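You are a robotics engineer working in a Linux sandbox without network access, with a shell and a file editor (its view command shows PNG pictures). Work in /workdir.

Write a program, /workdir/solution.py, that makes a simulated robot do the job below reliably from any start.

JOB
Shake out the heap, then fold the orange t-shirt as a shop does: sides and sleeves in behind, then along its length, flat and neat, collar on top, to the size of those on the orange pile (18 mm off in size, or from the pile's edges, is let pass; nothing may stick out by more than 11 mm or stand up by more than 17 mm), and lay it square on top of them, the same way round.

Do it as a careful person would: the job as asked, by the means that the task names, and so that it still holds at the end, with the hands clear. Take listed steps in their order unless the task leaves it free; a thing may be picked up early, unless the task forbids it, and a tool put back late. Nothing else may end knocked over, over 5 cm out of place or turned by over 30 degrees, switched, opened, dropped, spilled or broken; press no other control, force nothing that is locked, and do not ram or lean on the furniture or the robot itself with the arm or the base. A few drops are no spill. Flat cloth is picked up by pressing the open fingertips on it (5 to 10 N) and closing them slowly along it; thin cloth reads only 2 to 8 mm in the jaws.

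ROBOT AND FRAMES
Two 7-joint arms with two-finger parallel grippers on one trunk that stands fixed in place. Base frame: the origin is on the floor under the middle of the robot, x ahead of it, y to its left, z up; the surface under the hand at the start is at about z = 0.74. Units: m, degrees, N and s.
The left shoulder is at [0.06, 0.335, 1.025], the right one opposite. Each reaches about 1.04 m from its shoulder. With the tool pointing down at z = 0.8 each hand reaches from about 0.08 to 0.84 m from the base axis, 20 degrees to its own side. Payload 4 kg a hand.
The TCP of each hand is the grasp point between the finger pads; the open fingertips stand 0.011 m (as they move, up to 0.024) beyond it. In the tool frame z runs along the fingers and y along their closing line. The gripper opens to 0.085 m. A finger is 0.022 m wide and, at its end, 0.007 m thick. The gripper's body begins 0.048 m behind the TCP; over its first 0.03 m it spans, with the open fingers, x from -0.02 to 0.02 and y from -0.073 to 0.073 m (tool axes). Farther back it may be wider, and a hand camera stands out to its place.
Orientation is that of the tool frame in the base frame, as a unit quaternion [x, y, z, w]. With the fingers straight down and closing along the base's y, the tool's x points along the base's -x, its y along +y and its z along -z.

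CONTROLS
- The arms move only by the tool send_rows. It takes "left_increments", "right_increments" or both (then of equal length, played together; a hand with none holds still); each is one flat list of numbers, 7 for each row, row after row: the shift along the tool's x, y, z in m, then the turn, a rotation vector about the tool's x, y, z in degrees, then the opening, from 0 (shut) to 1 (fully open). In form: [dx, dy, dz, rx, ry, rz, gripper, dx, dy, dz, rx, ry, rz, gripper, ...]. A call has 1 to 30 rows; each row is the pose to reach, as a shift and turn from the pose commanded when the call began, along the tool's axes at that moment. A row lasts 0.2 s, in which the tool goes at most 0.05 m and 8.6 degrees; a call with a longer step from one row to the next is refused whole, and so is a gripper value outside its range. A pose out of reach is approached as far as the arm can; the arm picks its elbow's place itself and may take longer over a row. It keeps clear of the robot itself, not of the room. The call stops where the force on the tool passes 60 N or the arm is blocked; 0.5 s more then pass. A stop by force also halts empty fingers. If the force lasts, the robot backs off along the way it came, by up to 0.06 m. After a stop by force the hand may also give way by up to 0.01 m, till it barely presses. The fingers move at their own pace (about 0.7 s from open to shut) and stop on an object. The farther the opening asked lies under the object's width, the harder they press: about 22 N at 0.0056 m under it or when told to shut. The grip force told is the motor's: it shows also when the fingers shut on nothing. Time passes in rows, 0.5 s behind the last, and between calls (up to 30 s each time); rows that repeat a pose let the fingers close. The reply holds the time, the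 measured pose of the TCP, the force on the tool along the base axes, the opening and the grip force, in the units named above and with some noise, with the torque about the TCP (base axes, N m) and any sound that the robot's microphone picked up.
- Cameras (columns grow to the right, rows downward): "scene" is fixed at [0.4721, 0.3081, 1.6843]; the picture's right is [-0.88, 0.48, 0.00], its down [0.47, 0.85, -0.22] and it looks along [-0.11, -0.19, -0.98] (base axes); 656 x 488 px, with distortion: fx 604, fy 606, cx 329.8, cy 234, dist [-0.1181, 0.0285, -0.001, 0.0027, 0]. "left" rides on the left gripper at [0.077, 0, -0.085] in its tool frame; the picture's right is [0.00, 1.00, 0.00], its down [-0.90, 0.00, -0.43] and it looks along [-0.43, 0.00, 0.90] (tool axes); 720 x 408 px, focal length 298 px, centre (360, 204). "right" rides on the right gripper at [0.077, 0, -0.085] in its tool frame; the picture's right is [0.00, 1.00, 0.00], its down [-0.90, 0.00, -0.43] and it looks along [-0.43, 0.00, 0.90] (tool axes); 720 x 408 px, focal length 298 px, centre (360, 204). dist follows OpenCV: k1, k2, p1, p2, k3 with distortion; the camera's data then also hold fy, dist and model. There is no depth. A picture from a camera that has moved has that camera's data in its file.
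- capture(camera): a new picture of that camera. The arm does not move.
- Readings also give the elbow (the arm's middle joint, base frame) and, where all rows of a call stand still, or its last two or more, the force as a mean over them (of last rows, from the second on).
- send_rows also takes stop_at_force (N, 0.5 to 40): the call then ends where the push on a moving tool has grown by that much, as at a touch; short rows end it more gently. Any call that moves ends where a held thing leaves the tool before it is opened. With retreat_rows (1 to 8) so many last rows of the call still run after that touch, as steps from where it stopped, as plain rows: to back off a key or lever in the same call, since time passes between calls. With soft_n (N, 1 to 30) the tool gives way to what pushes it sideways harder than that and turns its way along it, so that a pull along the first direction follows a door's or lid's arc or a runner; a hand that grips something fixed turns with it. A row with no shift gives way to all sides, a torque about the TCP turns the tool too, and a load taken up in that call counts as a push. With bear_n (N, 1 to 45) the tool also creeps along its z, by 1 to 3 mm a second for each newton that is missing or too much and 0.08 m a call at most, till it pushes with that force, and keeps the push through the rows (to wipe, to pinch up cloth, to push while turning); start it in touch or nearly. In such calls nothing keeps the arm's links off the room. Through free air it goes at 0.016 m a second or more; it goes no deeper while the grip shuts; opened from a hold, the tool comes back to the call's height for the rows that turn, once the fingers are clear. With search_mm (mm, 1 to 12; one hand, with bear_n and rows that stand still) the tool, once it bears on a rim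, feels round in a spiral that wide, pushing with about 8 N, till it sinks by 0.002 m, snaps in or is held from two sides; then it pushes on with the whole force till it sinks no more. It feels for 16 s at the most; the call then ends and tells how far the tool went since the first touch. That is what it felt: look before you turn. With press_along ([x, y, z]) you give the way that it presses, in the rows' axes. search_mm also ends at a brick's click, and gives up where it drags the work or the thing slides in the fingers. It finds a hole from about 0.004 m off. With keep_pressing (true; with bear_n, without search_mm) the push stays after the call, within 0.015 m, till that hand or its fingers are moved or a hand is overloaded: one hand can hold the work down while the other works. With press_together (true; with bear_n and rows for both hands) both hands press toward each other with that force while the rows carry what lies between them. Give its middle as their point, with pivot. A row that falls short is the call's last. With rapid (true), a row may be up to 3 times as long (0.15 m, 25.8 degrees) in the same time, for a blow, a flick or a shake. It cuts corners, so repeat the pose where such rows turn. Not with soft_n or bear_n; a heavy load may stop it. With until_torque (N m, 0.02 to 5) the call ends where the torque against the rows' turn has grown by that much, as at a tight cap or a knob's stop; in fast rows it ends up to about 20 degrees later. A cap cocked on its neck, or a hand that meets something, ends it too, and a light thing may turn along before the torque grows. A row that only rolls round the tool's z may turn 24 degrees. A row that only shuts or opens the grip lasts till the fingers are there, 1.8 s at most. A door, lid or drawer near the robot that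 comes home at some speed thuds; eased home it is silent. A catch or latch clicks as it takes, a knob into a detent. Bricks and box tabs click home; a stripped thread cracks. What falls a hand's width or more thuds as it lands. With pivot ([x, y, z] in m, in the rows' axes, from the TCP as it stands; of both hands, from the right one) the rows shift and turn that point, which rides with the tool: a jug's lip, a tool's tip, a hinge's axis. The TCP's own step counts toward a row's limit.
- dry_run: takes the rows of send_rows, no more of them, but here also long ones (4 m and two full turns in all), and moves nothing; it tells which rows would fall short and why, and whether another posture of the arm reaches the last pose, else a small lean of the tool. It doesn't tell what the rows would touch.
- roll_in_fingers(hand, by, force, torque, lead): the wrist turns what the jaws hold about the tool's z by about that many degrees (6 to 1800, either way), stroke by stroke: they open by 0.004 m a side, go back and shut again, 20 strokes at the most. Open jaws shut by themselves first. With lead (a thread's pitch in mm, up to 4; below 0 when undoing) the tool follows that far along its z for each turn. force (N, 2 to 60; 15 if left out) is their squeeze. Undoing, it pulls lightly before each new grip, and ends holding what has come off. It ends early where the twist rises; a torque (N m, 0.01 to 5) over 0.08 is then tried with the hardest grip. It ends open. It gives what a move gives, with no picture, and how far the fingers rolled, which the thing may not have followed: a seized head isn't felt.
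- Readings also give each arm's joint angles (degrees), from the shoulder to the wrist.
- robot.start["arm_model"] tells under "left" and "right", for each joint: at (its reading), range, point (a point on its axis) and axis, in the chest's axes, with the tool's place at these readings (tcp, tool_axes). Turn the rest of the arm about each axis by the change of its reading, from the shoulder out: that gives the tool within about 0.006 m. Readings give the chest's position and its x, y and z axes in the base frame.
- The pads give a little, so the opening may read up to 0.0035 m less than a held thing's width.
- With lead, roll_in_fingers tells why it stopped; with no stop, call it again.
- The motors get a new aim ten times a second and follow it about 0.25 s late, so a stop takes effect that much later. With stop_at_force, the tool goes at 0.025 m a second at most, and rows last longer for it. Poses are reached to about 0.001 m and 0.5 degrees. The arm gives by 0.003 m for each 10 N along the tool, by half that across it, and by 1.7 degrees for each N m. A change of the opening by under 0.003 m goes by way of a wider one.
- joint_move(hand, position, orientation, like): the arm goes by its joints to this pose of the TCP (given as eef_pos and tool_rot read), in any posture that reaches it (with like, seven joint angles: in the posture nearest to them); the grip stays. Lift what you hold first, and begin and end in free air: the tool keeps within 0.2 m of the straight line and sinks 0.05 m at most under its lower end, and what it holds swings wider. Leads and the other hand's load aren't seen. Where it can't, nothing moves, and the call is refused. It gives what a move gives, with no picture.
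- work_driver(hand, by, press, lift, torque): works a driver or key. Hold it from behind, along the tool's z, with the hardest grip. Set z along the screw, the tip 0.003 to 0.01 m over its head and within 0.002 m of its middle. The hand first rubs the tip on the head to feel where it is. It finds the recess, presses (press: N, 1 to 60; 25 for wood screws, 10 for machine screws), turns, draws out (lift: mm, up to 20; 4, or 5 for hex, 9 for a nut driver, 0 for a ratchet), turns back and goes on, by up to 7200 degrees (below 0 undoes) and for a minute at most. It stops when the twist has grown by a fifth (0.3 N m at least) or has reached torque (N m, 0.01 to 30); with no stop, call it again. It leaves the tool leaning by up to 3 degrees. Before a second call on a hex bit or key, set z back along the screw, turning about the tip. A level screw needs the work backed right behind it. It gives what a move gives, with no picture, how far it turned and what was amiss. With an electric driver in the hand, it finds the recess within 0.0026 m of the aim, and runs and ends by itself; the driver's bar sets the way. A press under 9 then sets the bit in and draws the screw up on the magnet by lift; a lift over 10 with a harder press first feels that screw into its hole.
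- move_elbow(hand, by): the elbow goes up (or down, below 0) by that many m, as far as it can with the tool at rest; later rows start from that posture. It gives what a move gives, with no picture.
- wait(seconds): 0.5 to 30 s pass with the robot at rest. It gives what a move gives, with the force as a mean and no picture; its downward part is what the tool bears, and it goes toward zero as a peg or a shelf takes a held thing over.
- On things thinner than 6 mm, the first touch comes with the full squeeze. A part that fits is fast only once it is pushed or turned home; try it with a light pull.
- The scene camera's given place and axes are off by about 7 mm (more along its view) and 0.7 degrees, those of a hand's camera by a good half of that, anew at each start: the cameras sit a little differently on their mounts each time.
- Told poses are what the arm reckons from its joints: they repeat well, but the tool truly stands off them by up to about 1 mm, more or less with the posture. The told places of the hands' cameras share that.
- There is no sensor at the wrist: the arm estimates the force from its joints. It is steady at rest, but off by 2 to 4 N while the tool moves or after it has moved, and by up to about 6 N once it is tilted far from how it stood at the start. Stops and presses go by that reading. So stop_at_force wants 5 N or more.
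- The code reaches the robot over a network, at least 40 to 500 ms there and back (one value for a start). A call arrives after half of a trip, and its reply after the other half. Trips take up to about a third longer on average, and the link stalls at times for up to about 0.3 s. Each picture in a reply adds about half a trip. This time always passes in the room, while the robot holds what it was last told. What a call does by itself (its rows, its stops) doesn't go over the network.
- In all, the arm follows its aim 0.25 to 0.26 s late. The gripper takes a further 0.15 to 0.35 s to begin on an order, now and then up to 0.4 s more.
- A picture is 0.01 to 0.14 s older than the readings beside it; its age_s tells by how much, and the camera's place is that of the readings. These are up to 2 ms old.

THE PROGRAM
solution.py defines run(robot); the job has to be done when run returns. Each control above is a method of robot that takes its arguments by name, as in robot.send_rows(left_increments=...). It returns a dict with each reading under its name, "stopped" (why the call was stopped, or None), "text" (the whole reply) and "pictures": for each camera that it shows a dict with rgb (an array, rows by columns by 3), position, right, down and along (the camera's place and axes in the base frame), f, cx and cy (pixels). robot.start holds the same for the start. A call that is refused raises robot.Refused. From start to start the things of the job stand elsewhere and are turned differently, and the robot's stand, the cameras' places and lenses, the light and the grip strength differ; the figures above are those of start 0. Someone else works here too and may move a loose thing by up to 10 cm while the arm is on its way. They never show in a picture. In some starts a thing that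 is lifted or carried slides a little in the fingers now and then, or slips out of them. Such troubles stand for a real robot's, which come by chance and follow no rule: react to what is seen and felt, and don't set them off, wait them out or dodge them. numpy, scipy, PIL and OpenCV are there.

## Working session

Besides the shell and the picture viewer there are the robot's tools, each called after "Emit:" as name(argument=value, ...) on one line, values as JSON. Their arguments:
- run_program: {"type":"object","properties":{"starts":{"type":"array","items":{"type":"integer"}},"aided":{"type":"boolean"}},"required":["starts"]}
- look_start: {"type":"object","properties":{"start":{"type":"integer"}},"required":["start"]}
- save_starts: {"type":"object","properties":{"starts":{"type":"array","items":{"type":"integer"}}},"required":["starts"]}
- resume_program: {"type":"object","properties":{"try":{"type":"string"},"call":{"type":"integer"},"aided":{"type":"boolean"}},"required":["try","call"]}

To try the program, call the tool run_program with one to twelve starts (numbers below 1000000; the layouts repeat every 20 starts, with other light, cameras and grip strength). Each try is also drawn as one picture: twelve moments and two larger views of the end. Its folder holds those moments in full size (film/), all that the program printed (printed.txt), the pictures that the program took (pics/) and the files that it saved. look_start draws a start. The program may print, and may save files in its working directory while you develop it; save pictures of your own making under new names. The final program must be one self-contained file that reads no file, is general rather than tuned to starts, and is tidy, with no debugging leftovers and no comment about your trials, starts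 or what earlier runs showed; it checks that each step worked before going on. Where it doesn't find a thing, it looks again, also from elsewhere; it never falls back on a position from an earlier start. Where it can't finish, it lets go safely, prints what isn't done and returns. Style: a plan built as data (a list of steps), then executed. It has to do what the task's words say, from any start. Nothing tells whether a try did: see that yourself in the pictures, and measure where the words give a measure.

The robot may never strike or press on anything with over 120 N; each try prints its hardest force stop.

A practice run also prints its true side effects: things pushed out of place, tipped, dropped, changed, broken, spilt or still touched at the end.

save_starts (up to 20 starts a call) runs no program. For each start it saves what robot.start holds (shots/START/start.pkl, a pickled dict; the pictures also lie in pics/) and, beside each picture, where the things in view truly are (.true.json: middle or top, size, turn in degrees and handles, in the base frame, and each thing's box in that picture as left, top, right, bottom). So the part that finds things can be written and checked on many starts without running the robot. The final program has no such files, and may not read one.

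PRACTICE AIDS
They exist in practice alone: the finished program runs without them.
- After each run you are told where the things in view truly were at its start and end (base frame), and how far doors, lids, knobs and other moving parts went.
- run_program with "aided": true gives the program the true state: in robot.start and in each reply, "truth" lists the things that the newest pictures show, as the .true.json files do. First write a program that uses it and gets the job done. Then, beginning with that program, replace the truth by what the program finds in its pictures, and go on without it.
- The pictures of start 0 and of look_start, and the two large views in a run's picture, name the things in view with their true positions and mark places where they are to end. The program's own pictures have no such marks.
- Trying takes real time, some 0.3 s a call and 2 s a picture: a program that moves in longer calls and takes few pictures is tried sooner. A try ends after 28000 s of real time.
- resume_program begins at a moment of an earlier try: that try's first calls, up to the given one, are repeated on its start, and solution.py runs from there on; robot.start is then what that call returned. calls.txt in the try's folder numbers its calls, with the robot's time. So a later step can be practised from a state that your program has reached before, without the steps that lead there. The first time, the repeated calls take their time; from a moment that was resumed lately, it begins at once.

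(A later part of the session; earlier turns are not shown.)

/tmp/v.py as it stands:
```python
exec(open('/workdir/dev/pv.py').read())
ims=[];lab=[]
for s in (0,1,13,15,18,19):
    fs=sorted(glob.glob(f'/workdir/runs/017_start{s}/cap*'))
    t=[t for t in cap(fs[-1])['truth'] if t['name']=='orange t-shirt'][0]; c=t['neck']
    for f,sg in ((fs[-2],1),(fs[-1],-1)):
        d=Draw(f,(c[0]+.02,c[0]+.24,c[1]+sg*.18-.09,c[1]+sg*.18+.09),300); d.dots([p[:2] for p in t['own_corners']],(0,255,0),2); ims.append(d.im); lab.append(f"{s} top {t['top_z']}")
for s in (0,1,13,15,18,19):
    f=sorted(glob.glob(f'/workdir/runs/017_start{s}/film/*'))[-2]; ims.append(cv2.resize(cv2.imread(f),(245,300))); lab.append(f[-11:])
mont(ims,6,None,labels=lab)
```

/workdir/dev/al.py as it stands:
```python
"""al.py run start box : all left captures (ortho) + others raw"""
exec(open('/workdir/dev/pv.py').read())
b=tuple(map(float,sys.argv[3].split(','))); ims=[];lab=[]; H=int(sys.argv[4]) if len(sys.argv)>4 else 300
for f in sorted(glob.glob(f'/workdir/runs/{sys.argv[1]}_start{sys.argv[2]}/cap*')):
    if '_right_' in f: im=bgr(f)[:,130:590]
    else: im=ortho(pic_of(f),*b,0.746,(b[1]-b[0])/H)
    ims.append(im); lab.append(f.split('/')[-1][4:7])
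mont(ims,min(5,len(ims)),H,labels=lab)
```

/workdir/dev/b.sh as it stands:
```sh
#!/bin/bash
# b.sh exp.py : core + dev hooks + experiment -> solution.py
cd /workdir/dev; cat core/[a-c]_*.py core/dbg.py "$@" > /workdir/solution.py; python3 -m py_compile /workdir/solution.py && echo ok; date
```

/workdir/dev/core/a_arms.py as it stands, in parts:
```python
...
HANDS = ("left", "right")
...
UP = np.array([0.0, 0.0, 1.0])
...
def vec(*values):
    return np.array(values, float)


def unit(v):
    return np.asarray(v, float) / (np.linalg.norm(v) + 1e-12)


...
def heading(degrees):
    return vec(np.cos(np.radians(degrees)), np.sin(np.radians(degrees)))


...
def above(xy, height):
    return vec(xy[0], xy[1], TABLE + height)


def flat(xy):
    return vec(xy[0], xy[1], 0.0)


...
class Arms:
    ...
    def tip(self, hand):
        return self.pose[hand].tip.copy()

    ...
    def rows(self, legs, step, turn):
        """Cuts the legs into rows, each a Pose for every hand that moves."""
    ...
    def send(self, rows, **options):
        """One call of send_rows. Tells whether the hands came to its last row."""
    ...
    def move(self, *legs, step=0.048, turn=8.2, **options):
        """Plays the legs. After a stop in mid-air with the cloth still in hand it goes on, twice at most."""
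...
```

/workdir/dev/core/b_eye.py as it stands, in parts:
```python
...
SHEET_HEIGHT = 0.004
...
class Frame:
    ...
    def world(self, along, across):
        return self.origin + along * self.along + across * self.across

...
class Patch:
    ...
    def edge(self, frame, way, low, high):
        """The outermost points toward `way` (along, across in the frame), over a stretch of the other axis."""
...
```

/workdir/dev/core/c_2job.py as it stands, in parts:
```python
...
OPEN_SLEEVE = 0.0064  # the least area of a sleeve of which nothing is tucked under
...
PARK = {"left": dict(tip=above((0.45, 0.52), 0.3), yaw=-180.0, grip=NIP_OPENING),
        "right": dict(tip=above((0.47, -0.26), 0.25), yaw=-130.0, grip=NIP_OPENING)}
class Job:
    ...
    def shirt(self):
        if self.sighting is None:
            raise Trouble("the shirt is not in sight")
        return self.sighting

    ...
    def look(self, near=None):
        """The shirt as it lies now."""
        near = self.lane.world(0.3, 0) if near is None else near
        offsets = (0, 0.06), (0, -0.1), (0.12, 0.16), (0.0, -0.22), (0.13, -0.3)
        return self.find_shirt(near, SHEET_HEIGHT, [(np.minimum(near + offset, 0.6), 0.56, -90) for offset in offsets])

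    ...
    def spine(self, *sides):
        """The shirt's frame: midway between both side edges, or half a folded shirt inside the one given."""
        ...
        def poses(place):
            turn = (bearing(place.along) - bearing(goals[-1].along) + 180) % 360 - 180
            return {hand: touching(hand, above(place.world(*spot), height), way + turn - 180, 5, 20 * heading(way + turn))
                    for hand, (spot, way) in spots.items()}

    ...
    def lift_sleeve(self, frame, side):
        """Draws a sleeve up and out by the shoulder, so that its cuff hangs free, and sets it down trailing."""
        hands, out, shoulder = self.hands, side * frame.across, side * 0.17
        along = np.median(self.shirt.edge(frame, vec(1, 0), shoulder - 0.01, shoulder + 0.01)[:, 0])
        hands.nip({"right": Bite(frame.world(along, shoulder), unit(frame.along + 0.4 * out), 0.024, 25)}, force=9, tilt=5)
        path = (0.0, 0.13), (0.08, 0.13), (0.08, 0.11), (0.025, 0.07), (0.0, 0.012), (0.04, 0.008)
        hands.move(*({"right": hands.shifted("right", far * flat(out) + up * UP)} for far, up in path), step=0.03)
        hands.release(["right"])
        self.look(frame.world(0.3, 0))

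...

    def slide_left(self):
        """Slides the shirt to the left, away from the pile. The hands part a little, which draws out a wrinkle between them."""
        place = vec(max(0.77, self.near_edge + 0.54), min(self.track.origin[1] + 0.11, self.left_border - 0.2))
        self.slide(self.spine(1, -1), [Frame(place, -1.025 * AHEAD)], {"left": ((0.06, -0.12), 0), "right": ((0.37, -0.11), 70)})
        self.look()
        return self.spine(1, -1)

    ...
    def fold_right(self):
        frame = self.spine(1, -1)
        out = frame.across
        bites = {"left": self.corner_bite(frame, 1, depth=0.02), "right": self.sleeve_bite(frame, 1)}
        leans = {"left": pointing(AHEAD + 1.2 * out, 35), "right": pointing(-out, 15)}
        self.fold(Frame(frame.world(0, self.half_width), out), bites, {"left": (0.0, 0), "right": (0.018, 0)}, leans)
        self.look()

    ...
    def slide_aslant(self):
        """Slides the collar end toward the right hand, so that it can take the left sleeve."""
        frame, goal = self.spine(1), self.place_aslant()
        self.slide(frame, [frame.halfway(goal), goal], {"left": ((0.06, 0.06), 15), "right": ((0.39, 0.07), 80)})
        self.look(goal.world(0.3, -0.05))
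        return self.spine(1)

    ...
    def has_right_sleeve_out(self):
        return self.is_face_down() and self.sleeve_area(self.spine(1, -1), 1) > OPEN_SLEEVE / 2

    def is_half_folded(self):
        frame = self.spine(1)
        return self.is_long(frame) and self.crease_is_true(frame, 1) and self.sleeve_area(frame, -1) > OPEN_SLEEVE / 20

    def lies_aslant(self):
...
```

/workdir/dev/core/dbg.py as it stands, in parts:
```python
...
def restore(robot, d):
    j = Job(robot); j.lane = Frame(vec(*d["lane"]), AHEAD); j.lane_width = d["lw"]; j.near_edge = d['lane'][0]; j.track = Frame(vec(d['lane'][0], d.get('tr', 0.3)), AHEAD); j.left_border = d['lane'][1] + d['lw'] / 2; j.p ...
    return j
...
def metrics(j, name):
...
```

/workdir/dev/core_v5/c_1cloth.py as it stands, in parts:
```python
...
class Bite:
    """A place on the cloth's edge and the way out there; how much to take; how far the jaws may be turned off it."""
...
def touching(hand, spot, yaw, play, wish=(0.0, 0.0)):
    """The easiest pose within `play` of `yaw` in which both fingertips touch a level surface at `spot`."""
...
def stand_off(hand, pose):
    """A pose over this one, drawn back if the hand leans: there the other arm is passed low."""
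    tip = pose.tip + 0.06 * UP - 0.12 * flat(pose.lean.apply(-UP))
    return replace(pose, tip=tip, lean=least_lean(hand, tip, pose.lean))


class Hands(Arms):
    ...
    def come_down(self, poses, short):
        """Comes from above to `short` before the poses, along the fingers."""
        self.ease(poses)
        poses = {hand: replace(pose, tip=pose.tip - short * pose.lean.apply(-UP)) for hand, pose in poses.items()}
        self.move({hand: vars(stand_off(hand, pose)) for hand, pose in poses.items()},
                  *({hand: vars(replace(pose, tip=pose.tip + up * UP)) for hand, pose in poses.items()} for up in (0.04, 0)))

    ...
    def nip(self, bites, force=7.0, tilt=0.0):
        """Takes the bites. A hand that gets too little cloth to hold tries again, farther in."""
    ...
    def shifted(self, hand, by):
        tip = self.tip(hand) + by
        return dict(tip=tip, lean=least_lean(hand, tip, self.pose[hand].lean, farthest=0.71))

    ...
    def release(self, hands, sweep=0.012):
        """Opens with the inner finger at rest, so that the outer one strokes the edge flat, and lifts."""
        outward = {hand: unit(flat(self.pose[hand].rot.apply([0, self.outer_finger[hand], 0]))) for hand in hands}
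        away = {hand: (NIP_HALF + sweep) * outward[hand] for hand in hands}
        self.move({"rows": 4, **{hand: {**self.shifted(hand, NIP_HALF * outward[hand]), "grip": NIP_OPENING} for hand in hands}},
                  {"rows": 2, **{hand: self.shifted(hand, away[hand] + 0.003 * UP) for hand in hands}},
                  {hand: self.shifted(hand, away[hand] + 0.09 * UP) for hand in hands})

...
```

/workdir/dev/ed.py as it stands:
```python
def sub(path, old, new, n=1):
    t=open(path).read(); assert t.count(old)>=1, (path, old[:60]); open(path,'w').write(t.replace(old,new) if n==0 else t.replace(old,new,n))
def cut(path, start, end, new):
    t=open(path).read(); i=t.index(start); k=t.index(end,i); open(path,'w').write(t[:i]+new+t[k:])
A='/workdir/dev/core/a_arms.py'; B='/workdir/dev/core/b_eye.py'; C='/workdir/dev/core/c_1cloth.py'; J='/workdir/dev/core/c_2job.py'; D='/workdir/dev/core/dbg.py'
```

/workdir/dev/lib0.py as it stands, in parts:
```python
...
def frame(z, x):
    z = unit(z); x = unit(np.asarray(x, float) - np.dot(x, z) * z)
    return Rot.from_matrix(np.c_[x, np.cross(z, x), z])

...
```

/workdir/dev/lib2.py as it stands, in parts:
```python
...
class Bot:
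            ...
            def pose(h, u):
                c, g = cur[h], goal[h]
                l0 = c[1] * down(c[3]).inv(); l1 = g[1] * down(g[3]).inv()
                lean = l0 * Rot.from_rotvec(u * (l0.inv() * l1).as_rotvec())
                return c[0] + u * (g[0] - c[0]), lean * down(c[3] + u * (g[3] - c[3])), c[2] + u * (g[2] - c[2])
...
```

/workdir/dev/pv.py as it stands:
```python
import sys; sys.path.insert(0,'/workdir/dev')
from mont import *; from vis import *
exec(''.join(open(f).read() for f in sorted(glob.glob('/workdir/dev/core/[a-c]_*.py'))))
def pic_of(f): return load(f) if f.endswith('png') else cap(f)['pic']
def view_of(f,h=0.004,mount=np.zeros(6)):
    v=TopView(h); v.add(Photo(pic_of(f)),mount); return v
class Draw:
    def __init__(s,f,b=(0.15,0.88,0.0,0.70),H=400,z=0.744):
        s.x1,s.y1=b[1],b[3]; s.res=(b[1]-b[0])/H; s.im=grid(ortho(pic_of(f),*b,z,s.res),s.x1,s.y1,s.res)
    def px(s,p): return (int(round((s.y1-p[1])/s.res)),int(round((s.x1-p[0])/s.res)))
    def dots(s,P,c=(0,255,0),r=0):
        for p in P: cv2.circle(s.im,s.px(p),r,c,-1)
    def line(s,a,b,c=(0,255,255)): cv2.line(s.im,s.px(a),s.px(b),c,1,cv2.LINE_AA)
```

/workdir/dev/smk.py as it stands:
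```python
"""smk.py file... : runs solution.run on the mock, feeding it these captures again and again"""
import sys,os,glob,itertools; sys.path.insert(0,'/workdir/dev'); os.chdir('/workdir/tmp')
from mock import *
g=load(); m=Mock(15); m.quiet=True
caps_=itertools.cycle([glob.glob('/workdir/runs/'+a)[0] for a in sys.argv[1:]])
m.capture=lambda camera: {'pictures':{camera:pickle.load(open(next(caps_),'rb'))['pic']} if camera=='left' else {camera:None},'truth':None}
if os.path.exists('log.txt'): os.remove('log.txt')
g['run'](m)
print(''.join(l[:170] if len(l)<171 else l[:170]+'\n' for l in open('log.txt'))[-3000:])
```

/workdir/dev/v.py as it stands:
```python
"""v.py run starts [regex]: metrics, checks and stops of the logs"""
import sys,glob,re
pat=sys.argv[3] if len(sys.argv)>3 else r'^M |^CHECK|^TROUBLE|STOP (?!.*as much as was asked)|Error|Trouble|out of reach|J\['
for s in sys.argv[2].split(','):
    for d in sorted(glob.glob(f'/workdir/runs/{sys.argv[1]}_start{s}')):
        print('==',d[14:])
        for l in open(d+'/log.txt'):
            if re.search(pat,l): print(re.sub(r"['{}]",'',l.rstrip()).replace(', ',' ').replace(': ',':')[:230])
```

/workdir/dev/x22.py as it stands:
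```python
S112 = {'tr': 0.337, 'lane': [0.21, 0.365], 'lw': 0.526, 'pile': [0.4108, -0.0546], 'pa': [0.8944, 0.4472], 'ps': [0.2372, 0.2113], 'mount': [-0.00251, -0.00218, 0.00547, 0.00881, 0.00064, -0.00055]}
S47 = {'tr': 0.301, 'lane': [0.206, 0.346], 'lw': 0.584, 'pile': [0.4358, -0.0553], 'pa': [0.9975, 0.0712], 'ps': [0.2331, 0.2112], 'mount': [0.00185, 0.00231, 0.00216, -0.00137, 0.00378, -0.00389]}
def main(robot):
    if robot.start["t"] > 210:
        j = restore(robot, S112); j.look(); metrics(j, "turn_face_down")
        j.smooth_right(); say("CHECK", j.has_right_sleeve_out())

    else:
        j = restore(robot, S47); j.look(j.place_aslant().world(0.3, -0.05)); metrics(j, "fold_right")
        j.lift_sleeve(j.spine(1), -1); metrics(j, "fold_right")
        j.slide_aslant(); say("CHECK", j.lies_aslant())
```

View /workdir/tmp/a.jpg

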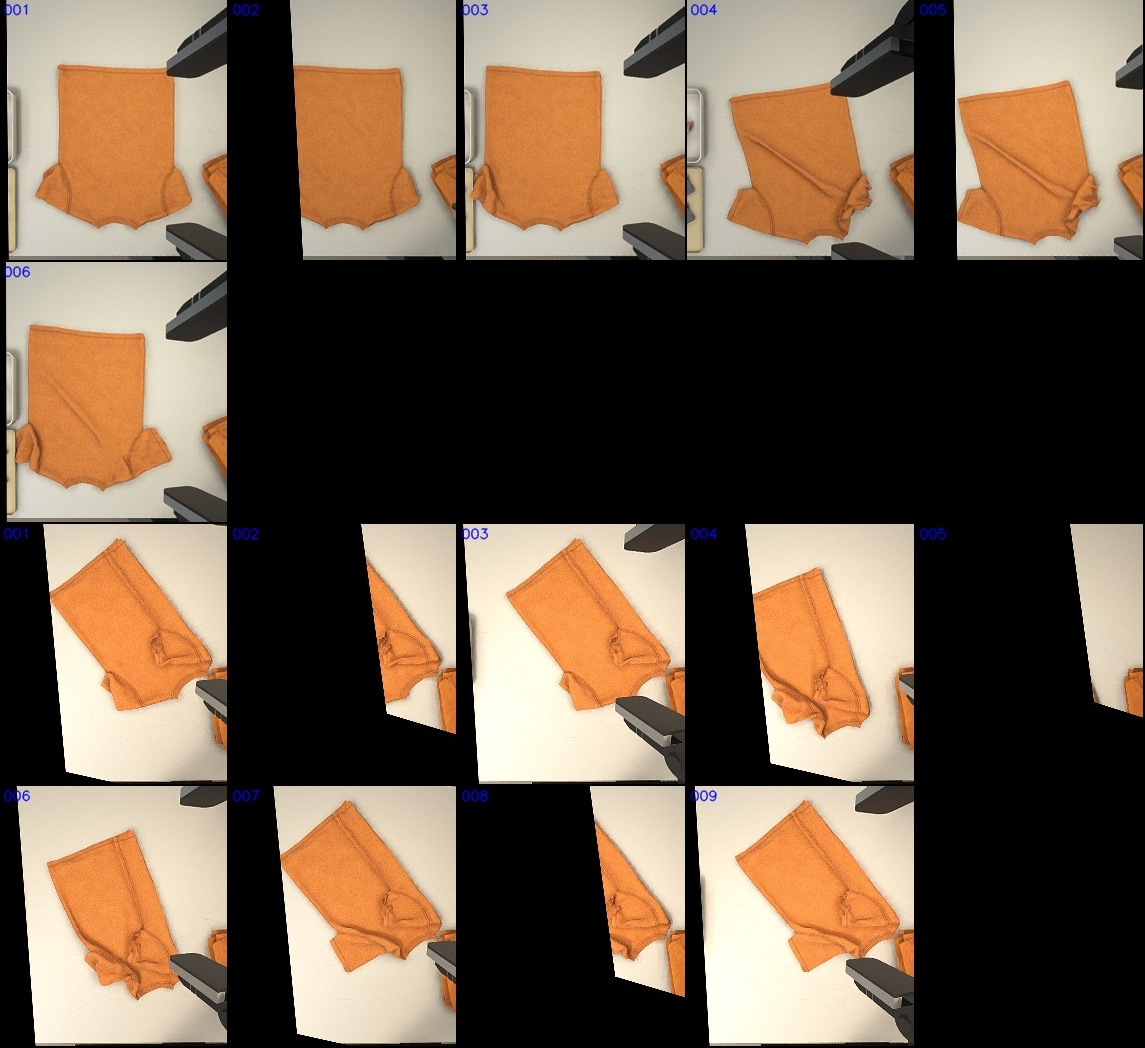

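```bash
cd /workdir/dev
grep "^S" x22.py > x23.py; cat >> x23.py <<'EOF'
def slide2(self, path, force=11.0, beside=None):
    first, *others = ({hand: replace(pose, grip=0.3) for hand, pose in poses.items()} for poses in path)
    self.come_down(first, 0.008)
    self.send(self.rows([{"rows": 10, **{hand: {} for hand in first}}], 0.015, 8), bear_n=force)
    off = {hand: self.tip(hand) - pose.tip - self.pushed_in[hand] * UP for hand, pose in first.items()}
    legs = [{hand: vars(replace(pose, tip=pose.tip + off[hand])) for hand, pose in poses.items()} for poses in others]
    self.move(*({**leg, **more} for leg, more in zip(legs, beside)), step=0.02, turn=4)
    self.move({hand: self.shifted(hand, 0.025 * UP) for hand in first},
              {hand: vars(stand_off(hand, replace(self.pose[hand], tip=self.tip(hand) + 0.025 * UP))) for hand in first})
def trail(self, frame, side, by, spot, way):
    hands, out, shoulder = self.hands, side * frame.across, side * 0.17
    lifter, presser = HANDS[::-side]
    along = np.median(self.shirt.edge(frame, vec(1, 0), shoulder - 0.01, shoulder + 0.01)[:, 0])
    hands.nip({lifter: Bite(frame.world(along, shoulder), unit(frame.along + 0.4 * out), 0.024, 25)}, force=9, tilt=5)
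    lift, *legs = ({lifter: hands.shifted(lifter, up * UP - far * flat(out))} for far, up in ((0.02, 0.115), (0.02 + (by - 0.02) / 2, 0.075), (by, 0.008)))
    hands.move(lift)
    path = [{presser: touching(presser, above(frame.world(*spot) - far * out, SHEET_HEIGHT), way - 180, 5, 20 * heading(way))} for far in (-0.015, by / 2 - 0.015, by)]
    slide2(hands, path, beside=legs)
    hands.release([lifter])
    self.look()
def main(robot):
    j = restore(robot, S112); j.look(); metrics(j, "turn_face_down")
    f = j.spine(1, -1)
    trail(j, f, 1, min(0.12, j.left_border - 0.2 - f.origin[1]), (0.28, -0.12), 0); metrics(j, "slide_left")
    j.fold_right(); metrics(j, "fold_right")
    trail(j, j.spine(1), -1, 0.13, (0.29, 0.075), 60); metrics(j, "fold_right")
    j.slide_aslant()
EOF
sh b.sh x23.py; python3 smk.py '064_start112/cap_001*' '064_start112/cap_002*' '064_start112/cap_006*' '064_start112/cap_007*' '064_start112/cap_007*' '064_start112/cap_008*' '064_start112/cap_009*' '064_start112/cap_010*' | grep -v find_shirt | tail -32; grep -n "def \|margin\|gap" mock.py | head -30
```

```text
ok
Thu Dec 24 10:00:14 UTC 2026
': [772, 427], 'b': 0.0, 'L': 474, 'let': 0, 1: [169, 171, 173, 235, 160, 239], -1: [173, 173, 173, 209, 144, 215], 'area': [50, 28], 'hem': [-10, 0, 4]}
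#17 r1 t34 nip/pinch/come_down L[0.757, 0.256, 0.774] w38.3 F0 R[0.404, 0.198, 0.774] w38.3 F0 
#18 r1 t37 fold/nip/pinch L[0.757, 0.275, 0.774] w4.0 F0 R[0.41, 0.216, 0.774] w4.0 F0 
#19 r1 t40 fold_right/fold/turn_over L[0.749, 0.373, 0.783] w4.0 F0 R[0.409, 0.396, 0.783] w4.0 F0 
#20 r1 t43 fold_right/fold/slip_off L[0.749, 0.413, 0.873] w38.3 F0 R[0.408, 0.434, 0.872] w38.3 F0 
M fold_right {'o': [778, 429], 'b': 1.3, 'L': 483, 'let': 0, 1: [105, 107, 106, 102, 99, 108], -1: [169, 172, 176, 214, 154, 221], 'area': [0, 36], 'hem': [-8, 0, 2]}
#24 r2 t50 pinch/come_down/ease L[0.512, 0.371, 1.199] w85.0 F0 E[0.2, 0.3, 1.42] 
#25 r2 t53 nip/pinch/come_down L[0.355, 0.589, 0.774] w38.3 F0 
#26 r2 t55 trail/nip/pinch L[0.373, 0.583, 0.774] w4.0 F0 
#27 r2 t57 trail L[0.373, 0.563, 0.892] w4.0 F0 
#28 r2 t61 trail/slide2/come_down R[0.488, 0.361, 0.776] w25.5 F0 
#29 r2 t63 trail/slide2 R[0.488, 0.361, 0.776] w25.5 F0 
#30 r2 t66 trail/slide2 L[0.376, 0.453, 0.782] w4.0 F0 R[0.492, 0.216, 0.775] w25.5 F0 
#31 r2 t67 trail/slide2 R[0.471, 0.181, 0.86] w25.5 F0 
#32 r2 t69 trail/release L[0.346, 0.464, 0.872] w38.3 F0 
M fold_right {'o': [778, 429], 'b': 1.3, 'L': 483, 'let': 0, 1: [105, 107, 106, 102, 99, 108], -1: [169, 172, 176, 214, 154, 221], 'area': [0, 36], 'hem': [-8, 0, 2]}
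#35 r3 t76 slide/slide/come_down L[0.719, 0.368, 0.776] w25.5 F0 R[0.39, 0.351, 0.776] w25.5 F0 
#36 r3 t79 slide_aslant/slide/slide L[0.719, 0.368, 0.776] w25.5 F0 R[0.39, 0.351, 0.776] w25.5 F0 
#37 r3 t83 slide_aslant/slide/slide L[0.861, 0.32, 0.776] w25.5 F0 R[0.614, 0.098, 0.776] w25.5 F0 
#38 r3 t85 slide_aslant/slide/slide L[0.818, 0.308, 0.861] w25.5 F0 R[0.607, 0.057, 0.861] w25.5 F0 
M slide_aslant {'o': [877, 402], 'b': 39.0, 'L': 483, 'let': 0, 1: [104, 107, 106, 103, 103, 108], -1: [174, 175, 177, 265, 168, 272], 'area': [0, 81], 'hem': [-6, 0, 0]}

4:def rodr(a,t):
8:def fk(h,q):
13:def step(h,q,p,R):
23:def segd(a,b,c,d):
25:def caps(h,q):
28:def shelf_gap(h,q,near):
37:    def __init__(s,n=0,truth=None,q=None):
40:    def reply(s):
45:    def capture(s,camera): return {'pictures':{camera:s.start['pictures'].get(camera) if s.start['pictures'] else None},'truth':s.truth}
46:    def joint_move(s,hand,position,orientation,like):
50:    def move_elbow(s,hand,by):
59:    def wait(s,seconds): return s.reply()
60:    def send_rows(s,left_increments=None,right_increments=None,rapid=False,**kw):
73:                sg=shelf_gap(h,q,getattr(s,'near',.205))
74:                if sg[0]<getattr(s,'shelf_margin',0.04) and sg[0]<w.get('shelf',(0,1))[1]: w['shelf']=(i,sg[0],sg[1],h[0],tuple(fk(h,q)[0].round(2).tolist()))
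89:def load(path='/workdir/solution.py'):
```

```bash
cd /workdir/dev; sed -n 60,90p mock.py; sed -i 's/m.quiet=True/m.quiet=False/' smk.py; python3 smk.py '064_start112/cap_001*' '064_start112/cap_002*' '064_start112/cap_006*' '064_start112/cap_007*' '064_start112/cap_007*' '064_start112/cap_008*' '064_start112/cap_009*' '064_start112/cap_010*' | grep -v "^#\|^M " | head -30
```

```text
    def send_rows(s,left_increments=None,right_increments=None,rapid=False,**kw):
        s.n+=1; rows={h:np.reshape(r,(-1,7)) for h,r in(('left',left_increments),('right',right_increments)) if r is not None}
        base={h:fk(h,s.q[h])[:2] for h in rows}; n=len(next(iter(rows.values()))); assert n<=30; w={}
        for h,r in rows.items():
            r0=np.r_[np.zeros((1,7)),r]; k=3 if rapid else 1
            assert np.linalg.norm(np.diff(r0[:,:3],axis=0),axis=1).max()<=0.05*k,'step'
            RR=Rot.from_rotvec(r0[:,3:6],degrees=True); assert np.degrees((RR[:-1].inv()*RR[1:]).magnitude()).max()<=8.6*k,'turn'
        for i in range(n):
            for h,r in rows.items():
                p0,R0=base[h]; s.q[h],e=step(h,s.q[h],p0+R0@r[i,:3],R0@Rot.from_rotvec(r[i,3:6],degrees=True).as_matrix()); s.g[h]=r[i,6]; q=s.q[h]
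                pts=fk(h,q)[2]
                for name,bad,v in(('err',e>2e-3,e),('j2',q[1]<0,q[1]),('j4',not 15<q[3]<144,q[3]),('j6',abs(q[5])>113,q[5]),('j7',abs(q[6])>171,q[6]),('j5',abs(q[4])>160,q[4]),('j3',abs(q[2])>70,q[2]),('wall',pts[3:,1].min()<-0.385,pts[3:,1].min())):
                    if bad: w[h+' '+name]=(i,round(float(v),3))
                sg=shelf_gap(h,q,getattr(s,'near',.205))
                if sg[0]<getattr(s,'shelf_margin',0.04) and sg[0]<w.get('shelf',(0,1))[1]: w['shelf']=(i,sg[0],sg[1],h[0],tuple(fk(h,q)[0].round(2).tolist()))
                for nm,a,b,rad in caps(h,q)[2:5]:
                    if min(a[2],b[2])-rad<0.745: w[h+' table '+nm]=(i,round(float(min(a[2],b[2])-rad),3))
            cl,cr=caps('left',s.q['left']),caps('right',s.q['right'])
            d=min((segd(a[1],a[2],b[1],b[2])-a[3]-b[3],a[0],b[0]) for a in cl for b in cr)
            if d[0]<0.042 and d[0]<w.get('arms',(0,1))[1]: w['arms']=(i,round(float(d[0]),3),d[1],d[2])
        s.t+=0.2*n+0.7
        if w:
            s.warn.append(w)
            if not s.quiet:
                import traceback; fr=[f for f in traceback.extract_stack() if f.filename=='sol' and f.name not in('call','send','move')][::-1]
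                seen=s.__dict__.setdefault('seen',{}); w={k:v[1:] for k,v in w.items() if k not in seen or k=='shelf' or (k=='arms' and v[1]<seen[k][0]-0.005 or k=='arms' and s.n-seen['n']>3)}; seen.update(w)
                if 'arms' in w: seen['n']=s.n
                if w: print('call',s.n,'/'.join(f.name for f in fr[:3]),w)
        return s.reply()
def load(path='/workdir/solution.py'):
    g={}; exec(compile(open(path).read(),'sol','exec'),g); return g
call 12 come_down/pinch/nip {'arms': (0.031, 'upper', 'fore')}
call 30 photo/find/find_shirt {'shelf': (0.035, 'fore', 'l', (0.7, 0.27, 1.07))}
': [772, 427], 'b': 0.0, 'L': 474, 'let': 0, 1: [169, 171, 173, 235, 160, 239], -1: [173, 173, 173, 209, 144, 215], 'area': [50, 28], 'hem': [-10, 0, 4]}
```

```bash
cd /workdir/dev; sed -i 's/^    hands.nip({lifter: Bite/    hands.move(PARK)\n&/' x23.py; sh b.sh x23.py; python3 smk.py '064_start112/cap_001*' '064_start112/cap_002*' '064_start112/cap_006*' '064_start112/cap_007*' '064_start112/cap_007*' '064_start112/cap_008*' '064_start112/cap_009*' '064_start112/cap_010*' | grep  "^call" | head -30
```

```text
ok
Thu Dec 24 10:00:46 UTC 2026
call 13 come_down/pinch/nip {'arms': (0.032, 'upper', 'fore')}
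call 32 photo/find/find_shirt {'shelf': (0.035, 'fore', 'l', (0.7, 0.27, 1.07))}
```

Emit:
resume_program(try="055_start112", call=97, aided=true)

```text
start 112: the program ran to its end; ended at 337 s after 56 calls; force stops 0; side effects: none; picture: runs/067_start112/film.png
truly, at the start (base frame, m): orange t-shirt middle [0.444, 0.322, 0.776], its own corners (two of the hem, then the upper outer ends) [[0.371, 0.326, 0.743], [0.456, 0.344, 0.76], [0.459, 0.221, 0.741], [0.39, 0.399, 0.741]], the middle of its top edge [0.537, 0.274, 0.742], 17% lying open; folded orange t-shirt middle [0.414, -0.053, 0.771], turned -63.0 degrees; folded orange t-shirt middle [0.42, -0.045, 0.75], turned -65.0 degrees
truly, at the end (base frame, m): orange t-shirt middle [0.652, 0.313, 0.746], its own corners (two of the hem, then the upper outer ends) [[0.815, 0.55, 0.742], [0.89, 0.353, 0.754], [0.556, 0.256, 0.761], [0.44, 0.47, 0.749]], the middle of its top edge [0.476, 0.203, 0.742], 76% lying open; shirt tub middle [0.64, -0.355, 0.775], turned 0.0 degrees; folded orange t-shirt middle [0.414, -0.053, 0.771], turned -63.0 degrees; folded orange t-shirt middle [0.42, -0.045, 0.75], turned -65.0 degrees
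```

```bash
cd /workdir/dev; python3 v.py 067 112 '^M |Err|Trouble|CHECK|STOP|trail/sl'; python3 al.py 067 112 0.2,0.98,0.0,0.68 330
```

```text
== 067_start112
M turn_face_down o:[772 339] b:-0.0 L:478 let:0 1:[165 169 169 204 169 221] -1:[171 169 171 222 152 239] area:[32 47] hem:[-8 0 2]
#11 r36 t240 trail/slide2/come_down L[0.492 0.445 0.775] w25.2 F1 J[-6 -1 26]
#12 r44 t242 trail/slide2 L[0.498 0.445 0.768] w25.2 F10 J[-6 -2 26]
#13 r53 t244 trail/slide2 L[0.498 0.548 0.768] w25.2 F9 R[0.365 0.269 0.774] w2.4 F2
#14 r58 t246 trail/slide2 L[0.454 0.548 0.848] w25.2 F1
M slide_left o:[739 408] b:-4.7 L:414 let:0 exc:"Trouble(an edge of the shirt is not where it should be)"
M fold_right o:[748 413] b:0.7 L:441 let:0 1:[107 106 106 97 92 108] -1:[167 178 186 231 -65 231] area:[0 31] hem:[-13 0 9]
#32 r147 t294 trail/slide2/come_down R[0.46 0.352 0.778] w25.2 F2
#33 r156 t296 trail/slide2 R[0.463 0.357 0.77] w25.6 F12
#34 r165 t299 trail/slide2 L[0.386 0.443 0.773] w2.9 F2 R[0.465 0.215 0.77] w25.2 F10
#35 r172 t301 trail/slide2 R[0.444 0.174 0.846] w25.2 F4
M fold_right o:[709 364] b:20.7 L:438 let:0 1:[107 107 102 77 39 108] -1:[149 167 266 158 -19 266] area:[0 72] hem:[-28 0 10]
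M slide_aslant o:[887 393] b:27.1 L:465 let:0 1:[103 107 104 103 103 107] -1:[178 182 188 273 127 279] area:[0 72] hem:[-9 0 1]
```

View /workdir/tmp/a.jpg

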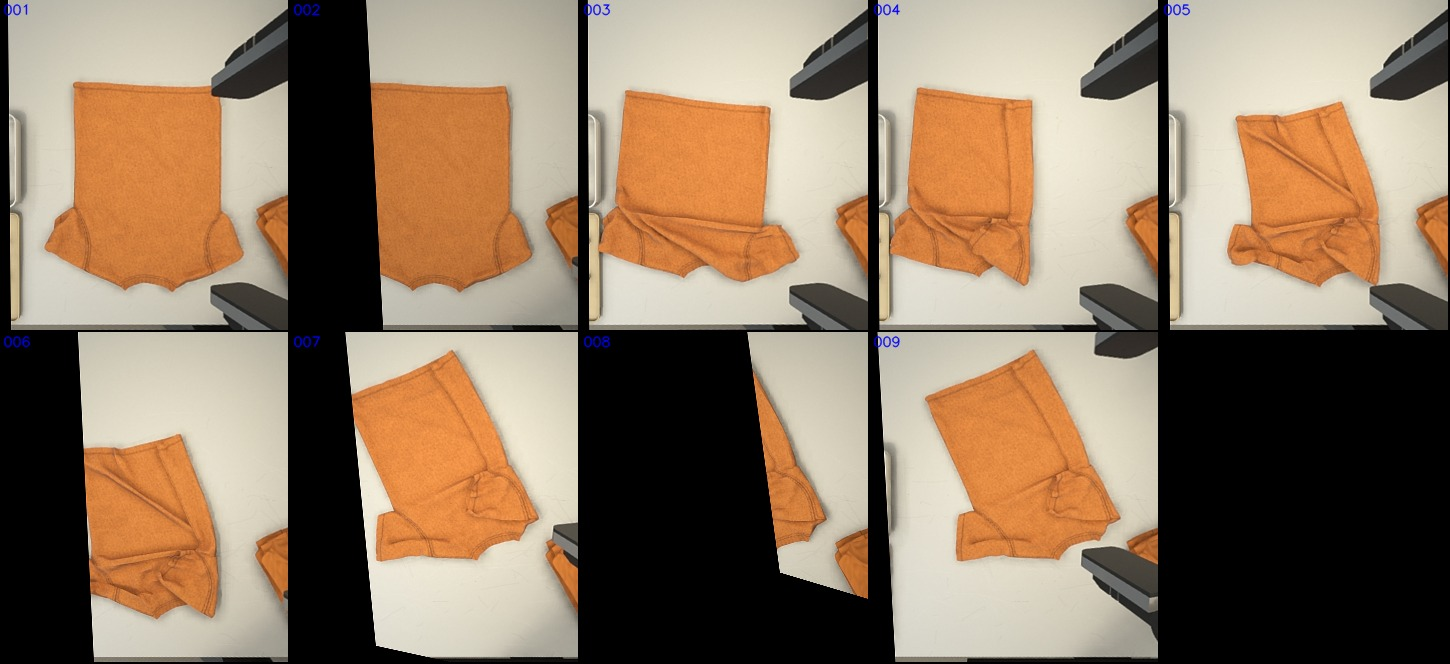

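```bash
cd /workdir/dev; python3 - <<'EOF'
from ed import *
sub(J,"path = (0.0, 0.13), (0.08, 0.13), (0.08, 0.11), (0.025, 0.07), (0.0, 0.012), (0.04, 0.008)","path = (0.0, 0.11), (0.09, 0.11), (0.09, 0.105), (0.01, 0.012), (0.08, 0.008)")
sub(J,'''        """Draws a sleeve up and out by the shoulder, so that its cuff hangs free, and sets it down trailing."""''','''        """Draws a sleeve up by the shoulder till its cuff hangs free, sets it down trailing, and takes out the slack."""''')
sub(J,'''        hands.nip({"right": Bite(frame.world(along, shoulder)''','''        hands.move(PARK)
        hands.nip({"right": Bite(frame.world(along, shoulder)''')
sub(J,"> OPEN_SLEEVE / 2\n","> 0.7 * OPEN_SLEEVE\n",0)
sub(J,"> OPEN_SLEEVE / 20\n","> 0.05 * OPEN_SLEEVE\n",0)
EOF
grep -n "OPEN_SLEEVE" core/c_2job.py; cat m9.py; grep -h "^M fold_right" ../runs/06[24]*/log.txt | cut -c1-200
```

```text
13:OPEN_SLEEVE = 0.0064  # the least area of a sleeve of which nothing is tucked under
348:        for enough in OPEN_SLEEVE, 0.9 * OPEN_SLEEVE:
496:        return self.is_face_down() and self.sleeve_area(self.spine(1, -1), 1) > 0.7 * OPEN_SLEEVE
500:        return self.is_long(frame) and self.crease_is_true(frame, 1) and self.sleeve_area(frame, -1) > 0.05 * OPEN_SLEEVE
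505:        return in_place and self.is_half_folded() and self.sleeve_area(frame, -1) > 0.7 * OPEN_SLEEVE
exec(open("/workdir/dev/m3.py").read().split("\nif __name__")[0])
LAY=((1,.205,.635,(.37,-.07,3)),(14,.305,.585,(.543,-.087,6)),(5,.205,.635,(.414,-.054,27)),(3,.205,.635,(.393,-.039,-9)),(2,.205,.635,(.54,-.03,20)),(4,.205,.635,(.50,-.09,-9)),(0,.255,.635,(.448,-.059,22)))
def rect(f,a=.12,c=.107): return patch([f.world(-a,-c),f.world(a,-c),f.world(a,c),f.world(-a,c)])
def narrow(f): return patch([f.world(a,c) for a,c in ((0,.17),(.3,.17),(.43,.195),(.45,.1),(.45,-.1),(.43,-.195),(.3,-.17),(0,-.17))])
g['relief']=lambda *a: np.full(5,.02)
def mkjob(L):
    m,j=job(*L); m.near=L[1]; j.near_edge=L[1]; j.left_border=L[2]; j.mount_known=True
    def ff(plane):
        j.photo(j.pile.origin+(0,.06),.44,-180); p=rect(j.pile,.116,.104); p.lettering=j.pile.world(-.08,0)[None]; return p
    j.find_folded=ff; j.photo((.51,.5),.56,-90); j.find_pile(); return m,j
if __name__=='__main__':
  for L in (LAY if len(sys.argv)<2 or sys.argv[1]=='a' else [LAY[int(sys.argv[1])]]):
    m,j=mkjob(L); W=j.lane.world
    if len(sys.argv)>2: show(m)
    f0=Frame(W(.5,0),heading(183)); f=Frame(vec(L[1]+max(.53,.76-L[1])+.014,j.track.origin[1]),heading(181)); f1=Frame(vec(f.origin[0],min(f.origin[1]+.1,L[2]-.2)),f.along); f2=j.place_aslant(); f3=j.place_beside_pile()
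    ry=GRID[j.gap_to_pile(GRID)<0,1].max()+.09; ft=Frame(vec(max(.48,L[1]+.24),ry+.42),heading(-85))
    print('--',L,'tr',j.track.origin[1].round(3),'aslant',f2.origin.round(3),round(bearing(-f2.along)),'straight',f3.origin.round(3))
    st=iter([shirt_poly(f0),shirt_poly(f),narrow(ft),shirt_poly(f0),shirt_poly(f),shirt_poly(f1),shirt_poly(f1,0,1),shirt_poly(f2,0,1),shirt_poly(f2,0,0),shirt_poly(f3,0,0),rect(Frame(f3.world(.12,0),AHEAD)),rect(j.place_behind_pile())])
    def fs(near,plane,vps):
        for v in vps[:2 if plane<.01 else 1]: j.photo(*v)
        j.sighting=next(st); j.sighting.lettering=np.zeros((300,2)); return j.sighting
    j.find_shirt=fs; j.look()
    for name,do,check in [(p.name,p.do,p.check) for p in PLAN[2:]]:
        try: do(j); check(j)
        except Trouble as e: print(name,'TROUBLE',e)
    j.let_go(); print(m.t)
M fold_right {'o': [778, 429], 'b': 1.2, 'L': 483, 'let': 0, 1: [105, 107, 106, 102, 99, 108], -1: [169, 172, 176, 214, 154, 221], 'area': [0, 36], 'hem': [-8, 0, 2]}
```

```bash
cd /workdir/dev; ls; cat final.sh; wc -l core/*
```

```text
al.py
b.sh
both.sh
core
core_v1
core_v2
core_v3
core_v4
core_v5
d1.py
d2.py
d3.py
d4.py
d5.py
d6.py
e1.py
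e10.py
e11.py
e12.py
e13.py
e2.py
e3.py
e4.py
e5.py
e6.py
e7.py
e8.py
e9.py
ed.py
fin.py
final.sh
hm.py
kin.py
lib0.py
lib1.py
lib2.py
m1.py
m10.py
m11.py
m12.py
m13.py
m2.py
m3.py
m4.py
m5.py
m6.py
m7.py
m8.py
m9.py
mix.py
mk.sh
mock.py
mont.py
nw.py
pk.py
pv.py
raw.py
replay.py
seq.py
show.py
sla.py
slv.py
smk.py
smoke.py
sol_055.py
sp.py
spn.py
sq.py
st.py
t6.py
t7.py
t8.py
t9.py
tr.py
v.py
vis.py
x1.py
x10.py
x11.py
x12.py
x13.py
x14.py
x15.py
x16.py
x17.py
x18.py
x19.py
x2.py
x20.py
x21.py
x22.py
x23.py
x3.py
x4.py
x5.py
x6.py
x7.py
x8.py
x9.py
#!/bin/bash
cd /workdir/dev; cat core/[a-c]_*.py > /workdir/solution.py; python3 -m py_compile /workdir/solution.py && echo ok; date
  236 core/a_arms.py
  234 core/b_eye.py
  174 core/c_1cloth.py
  602 core/c_2job.py
   89 core/dbg.py
 1335 total
```

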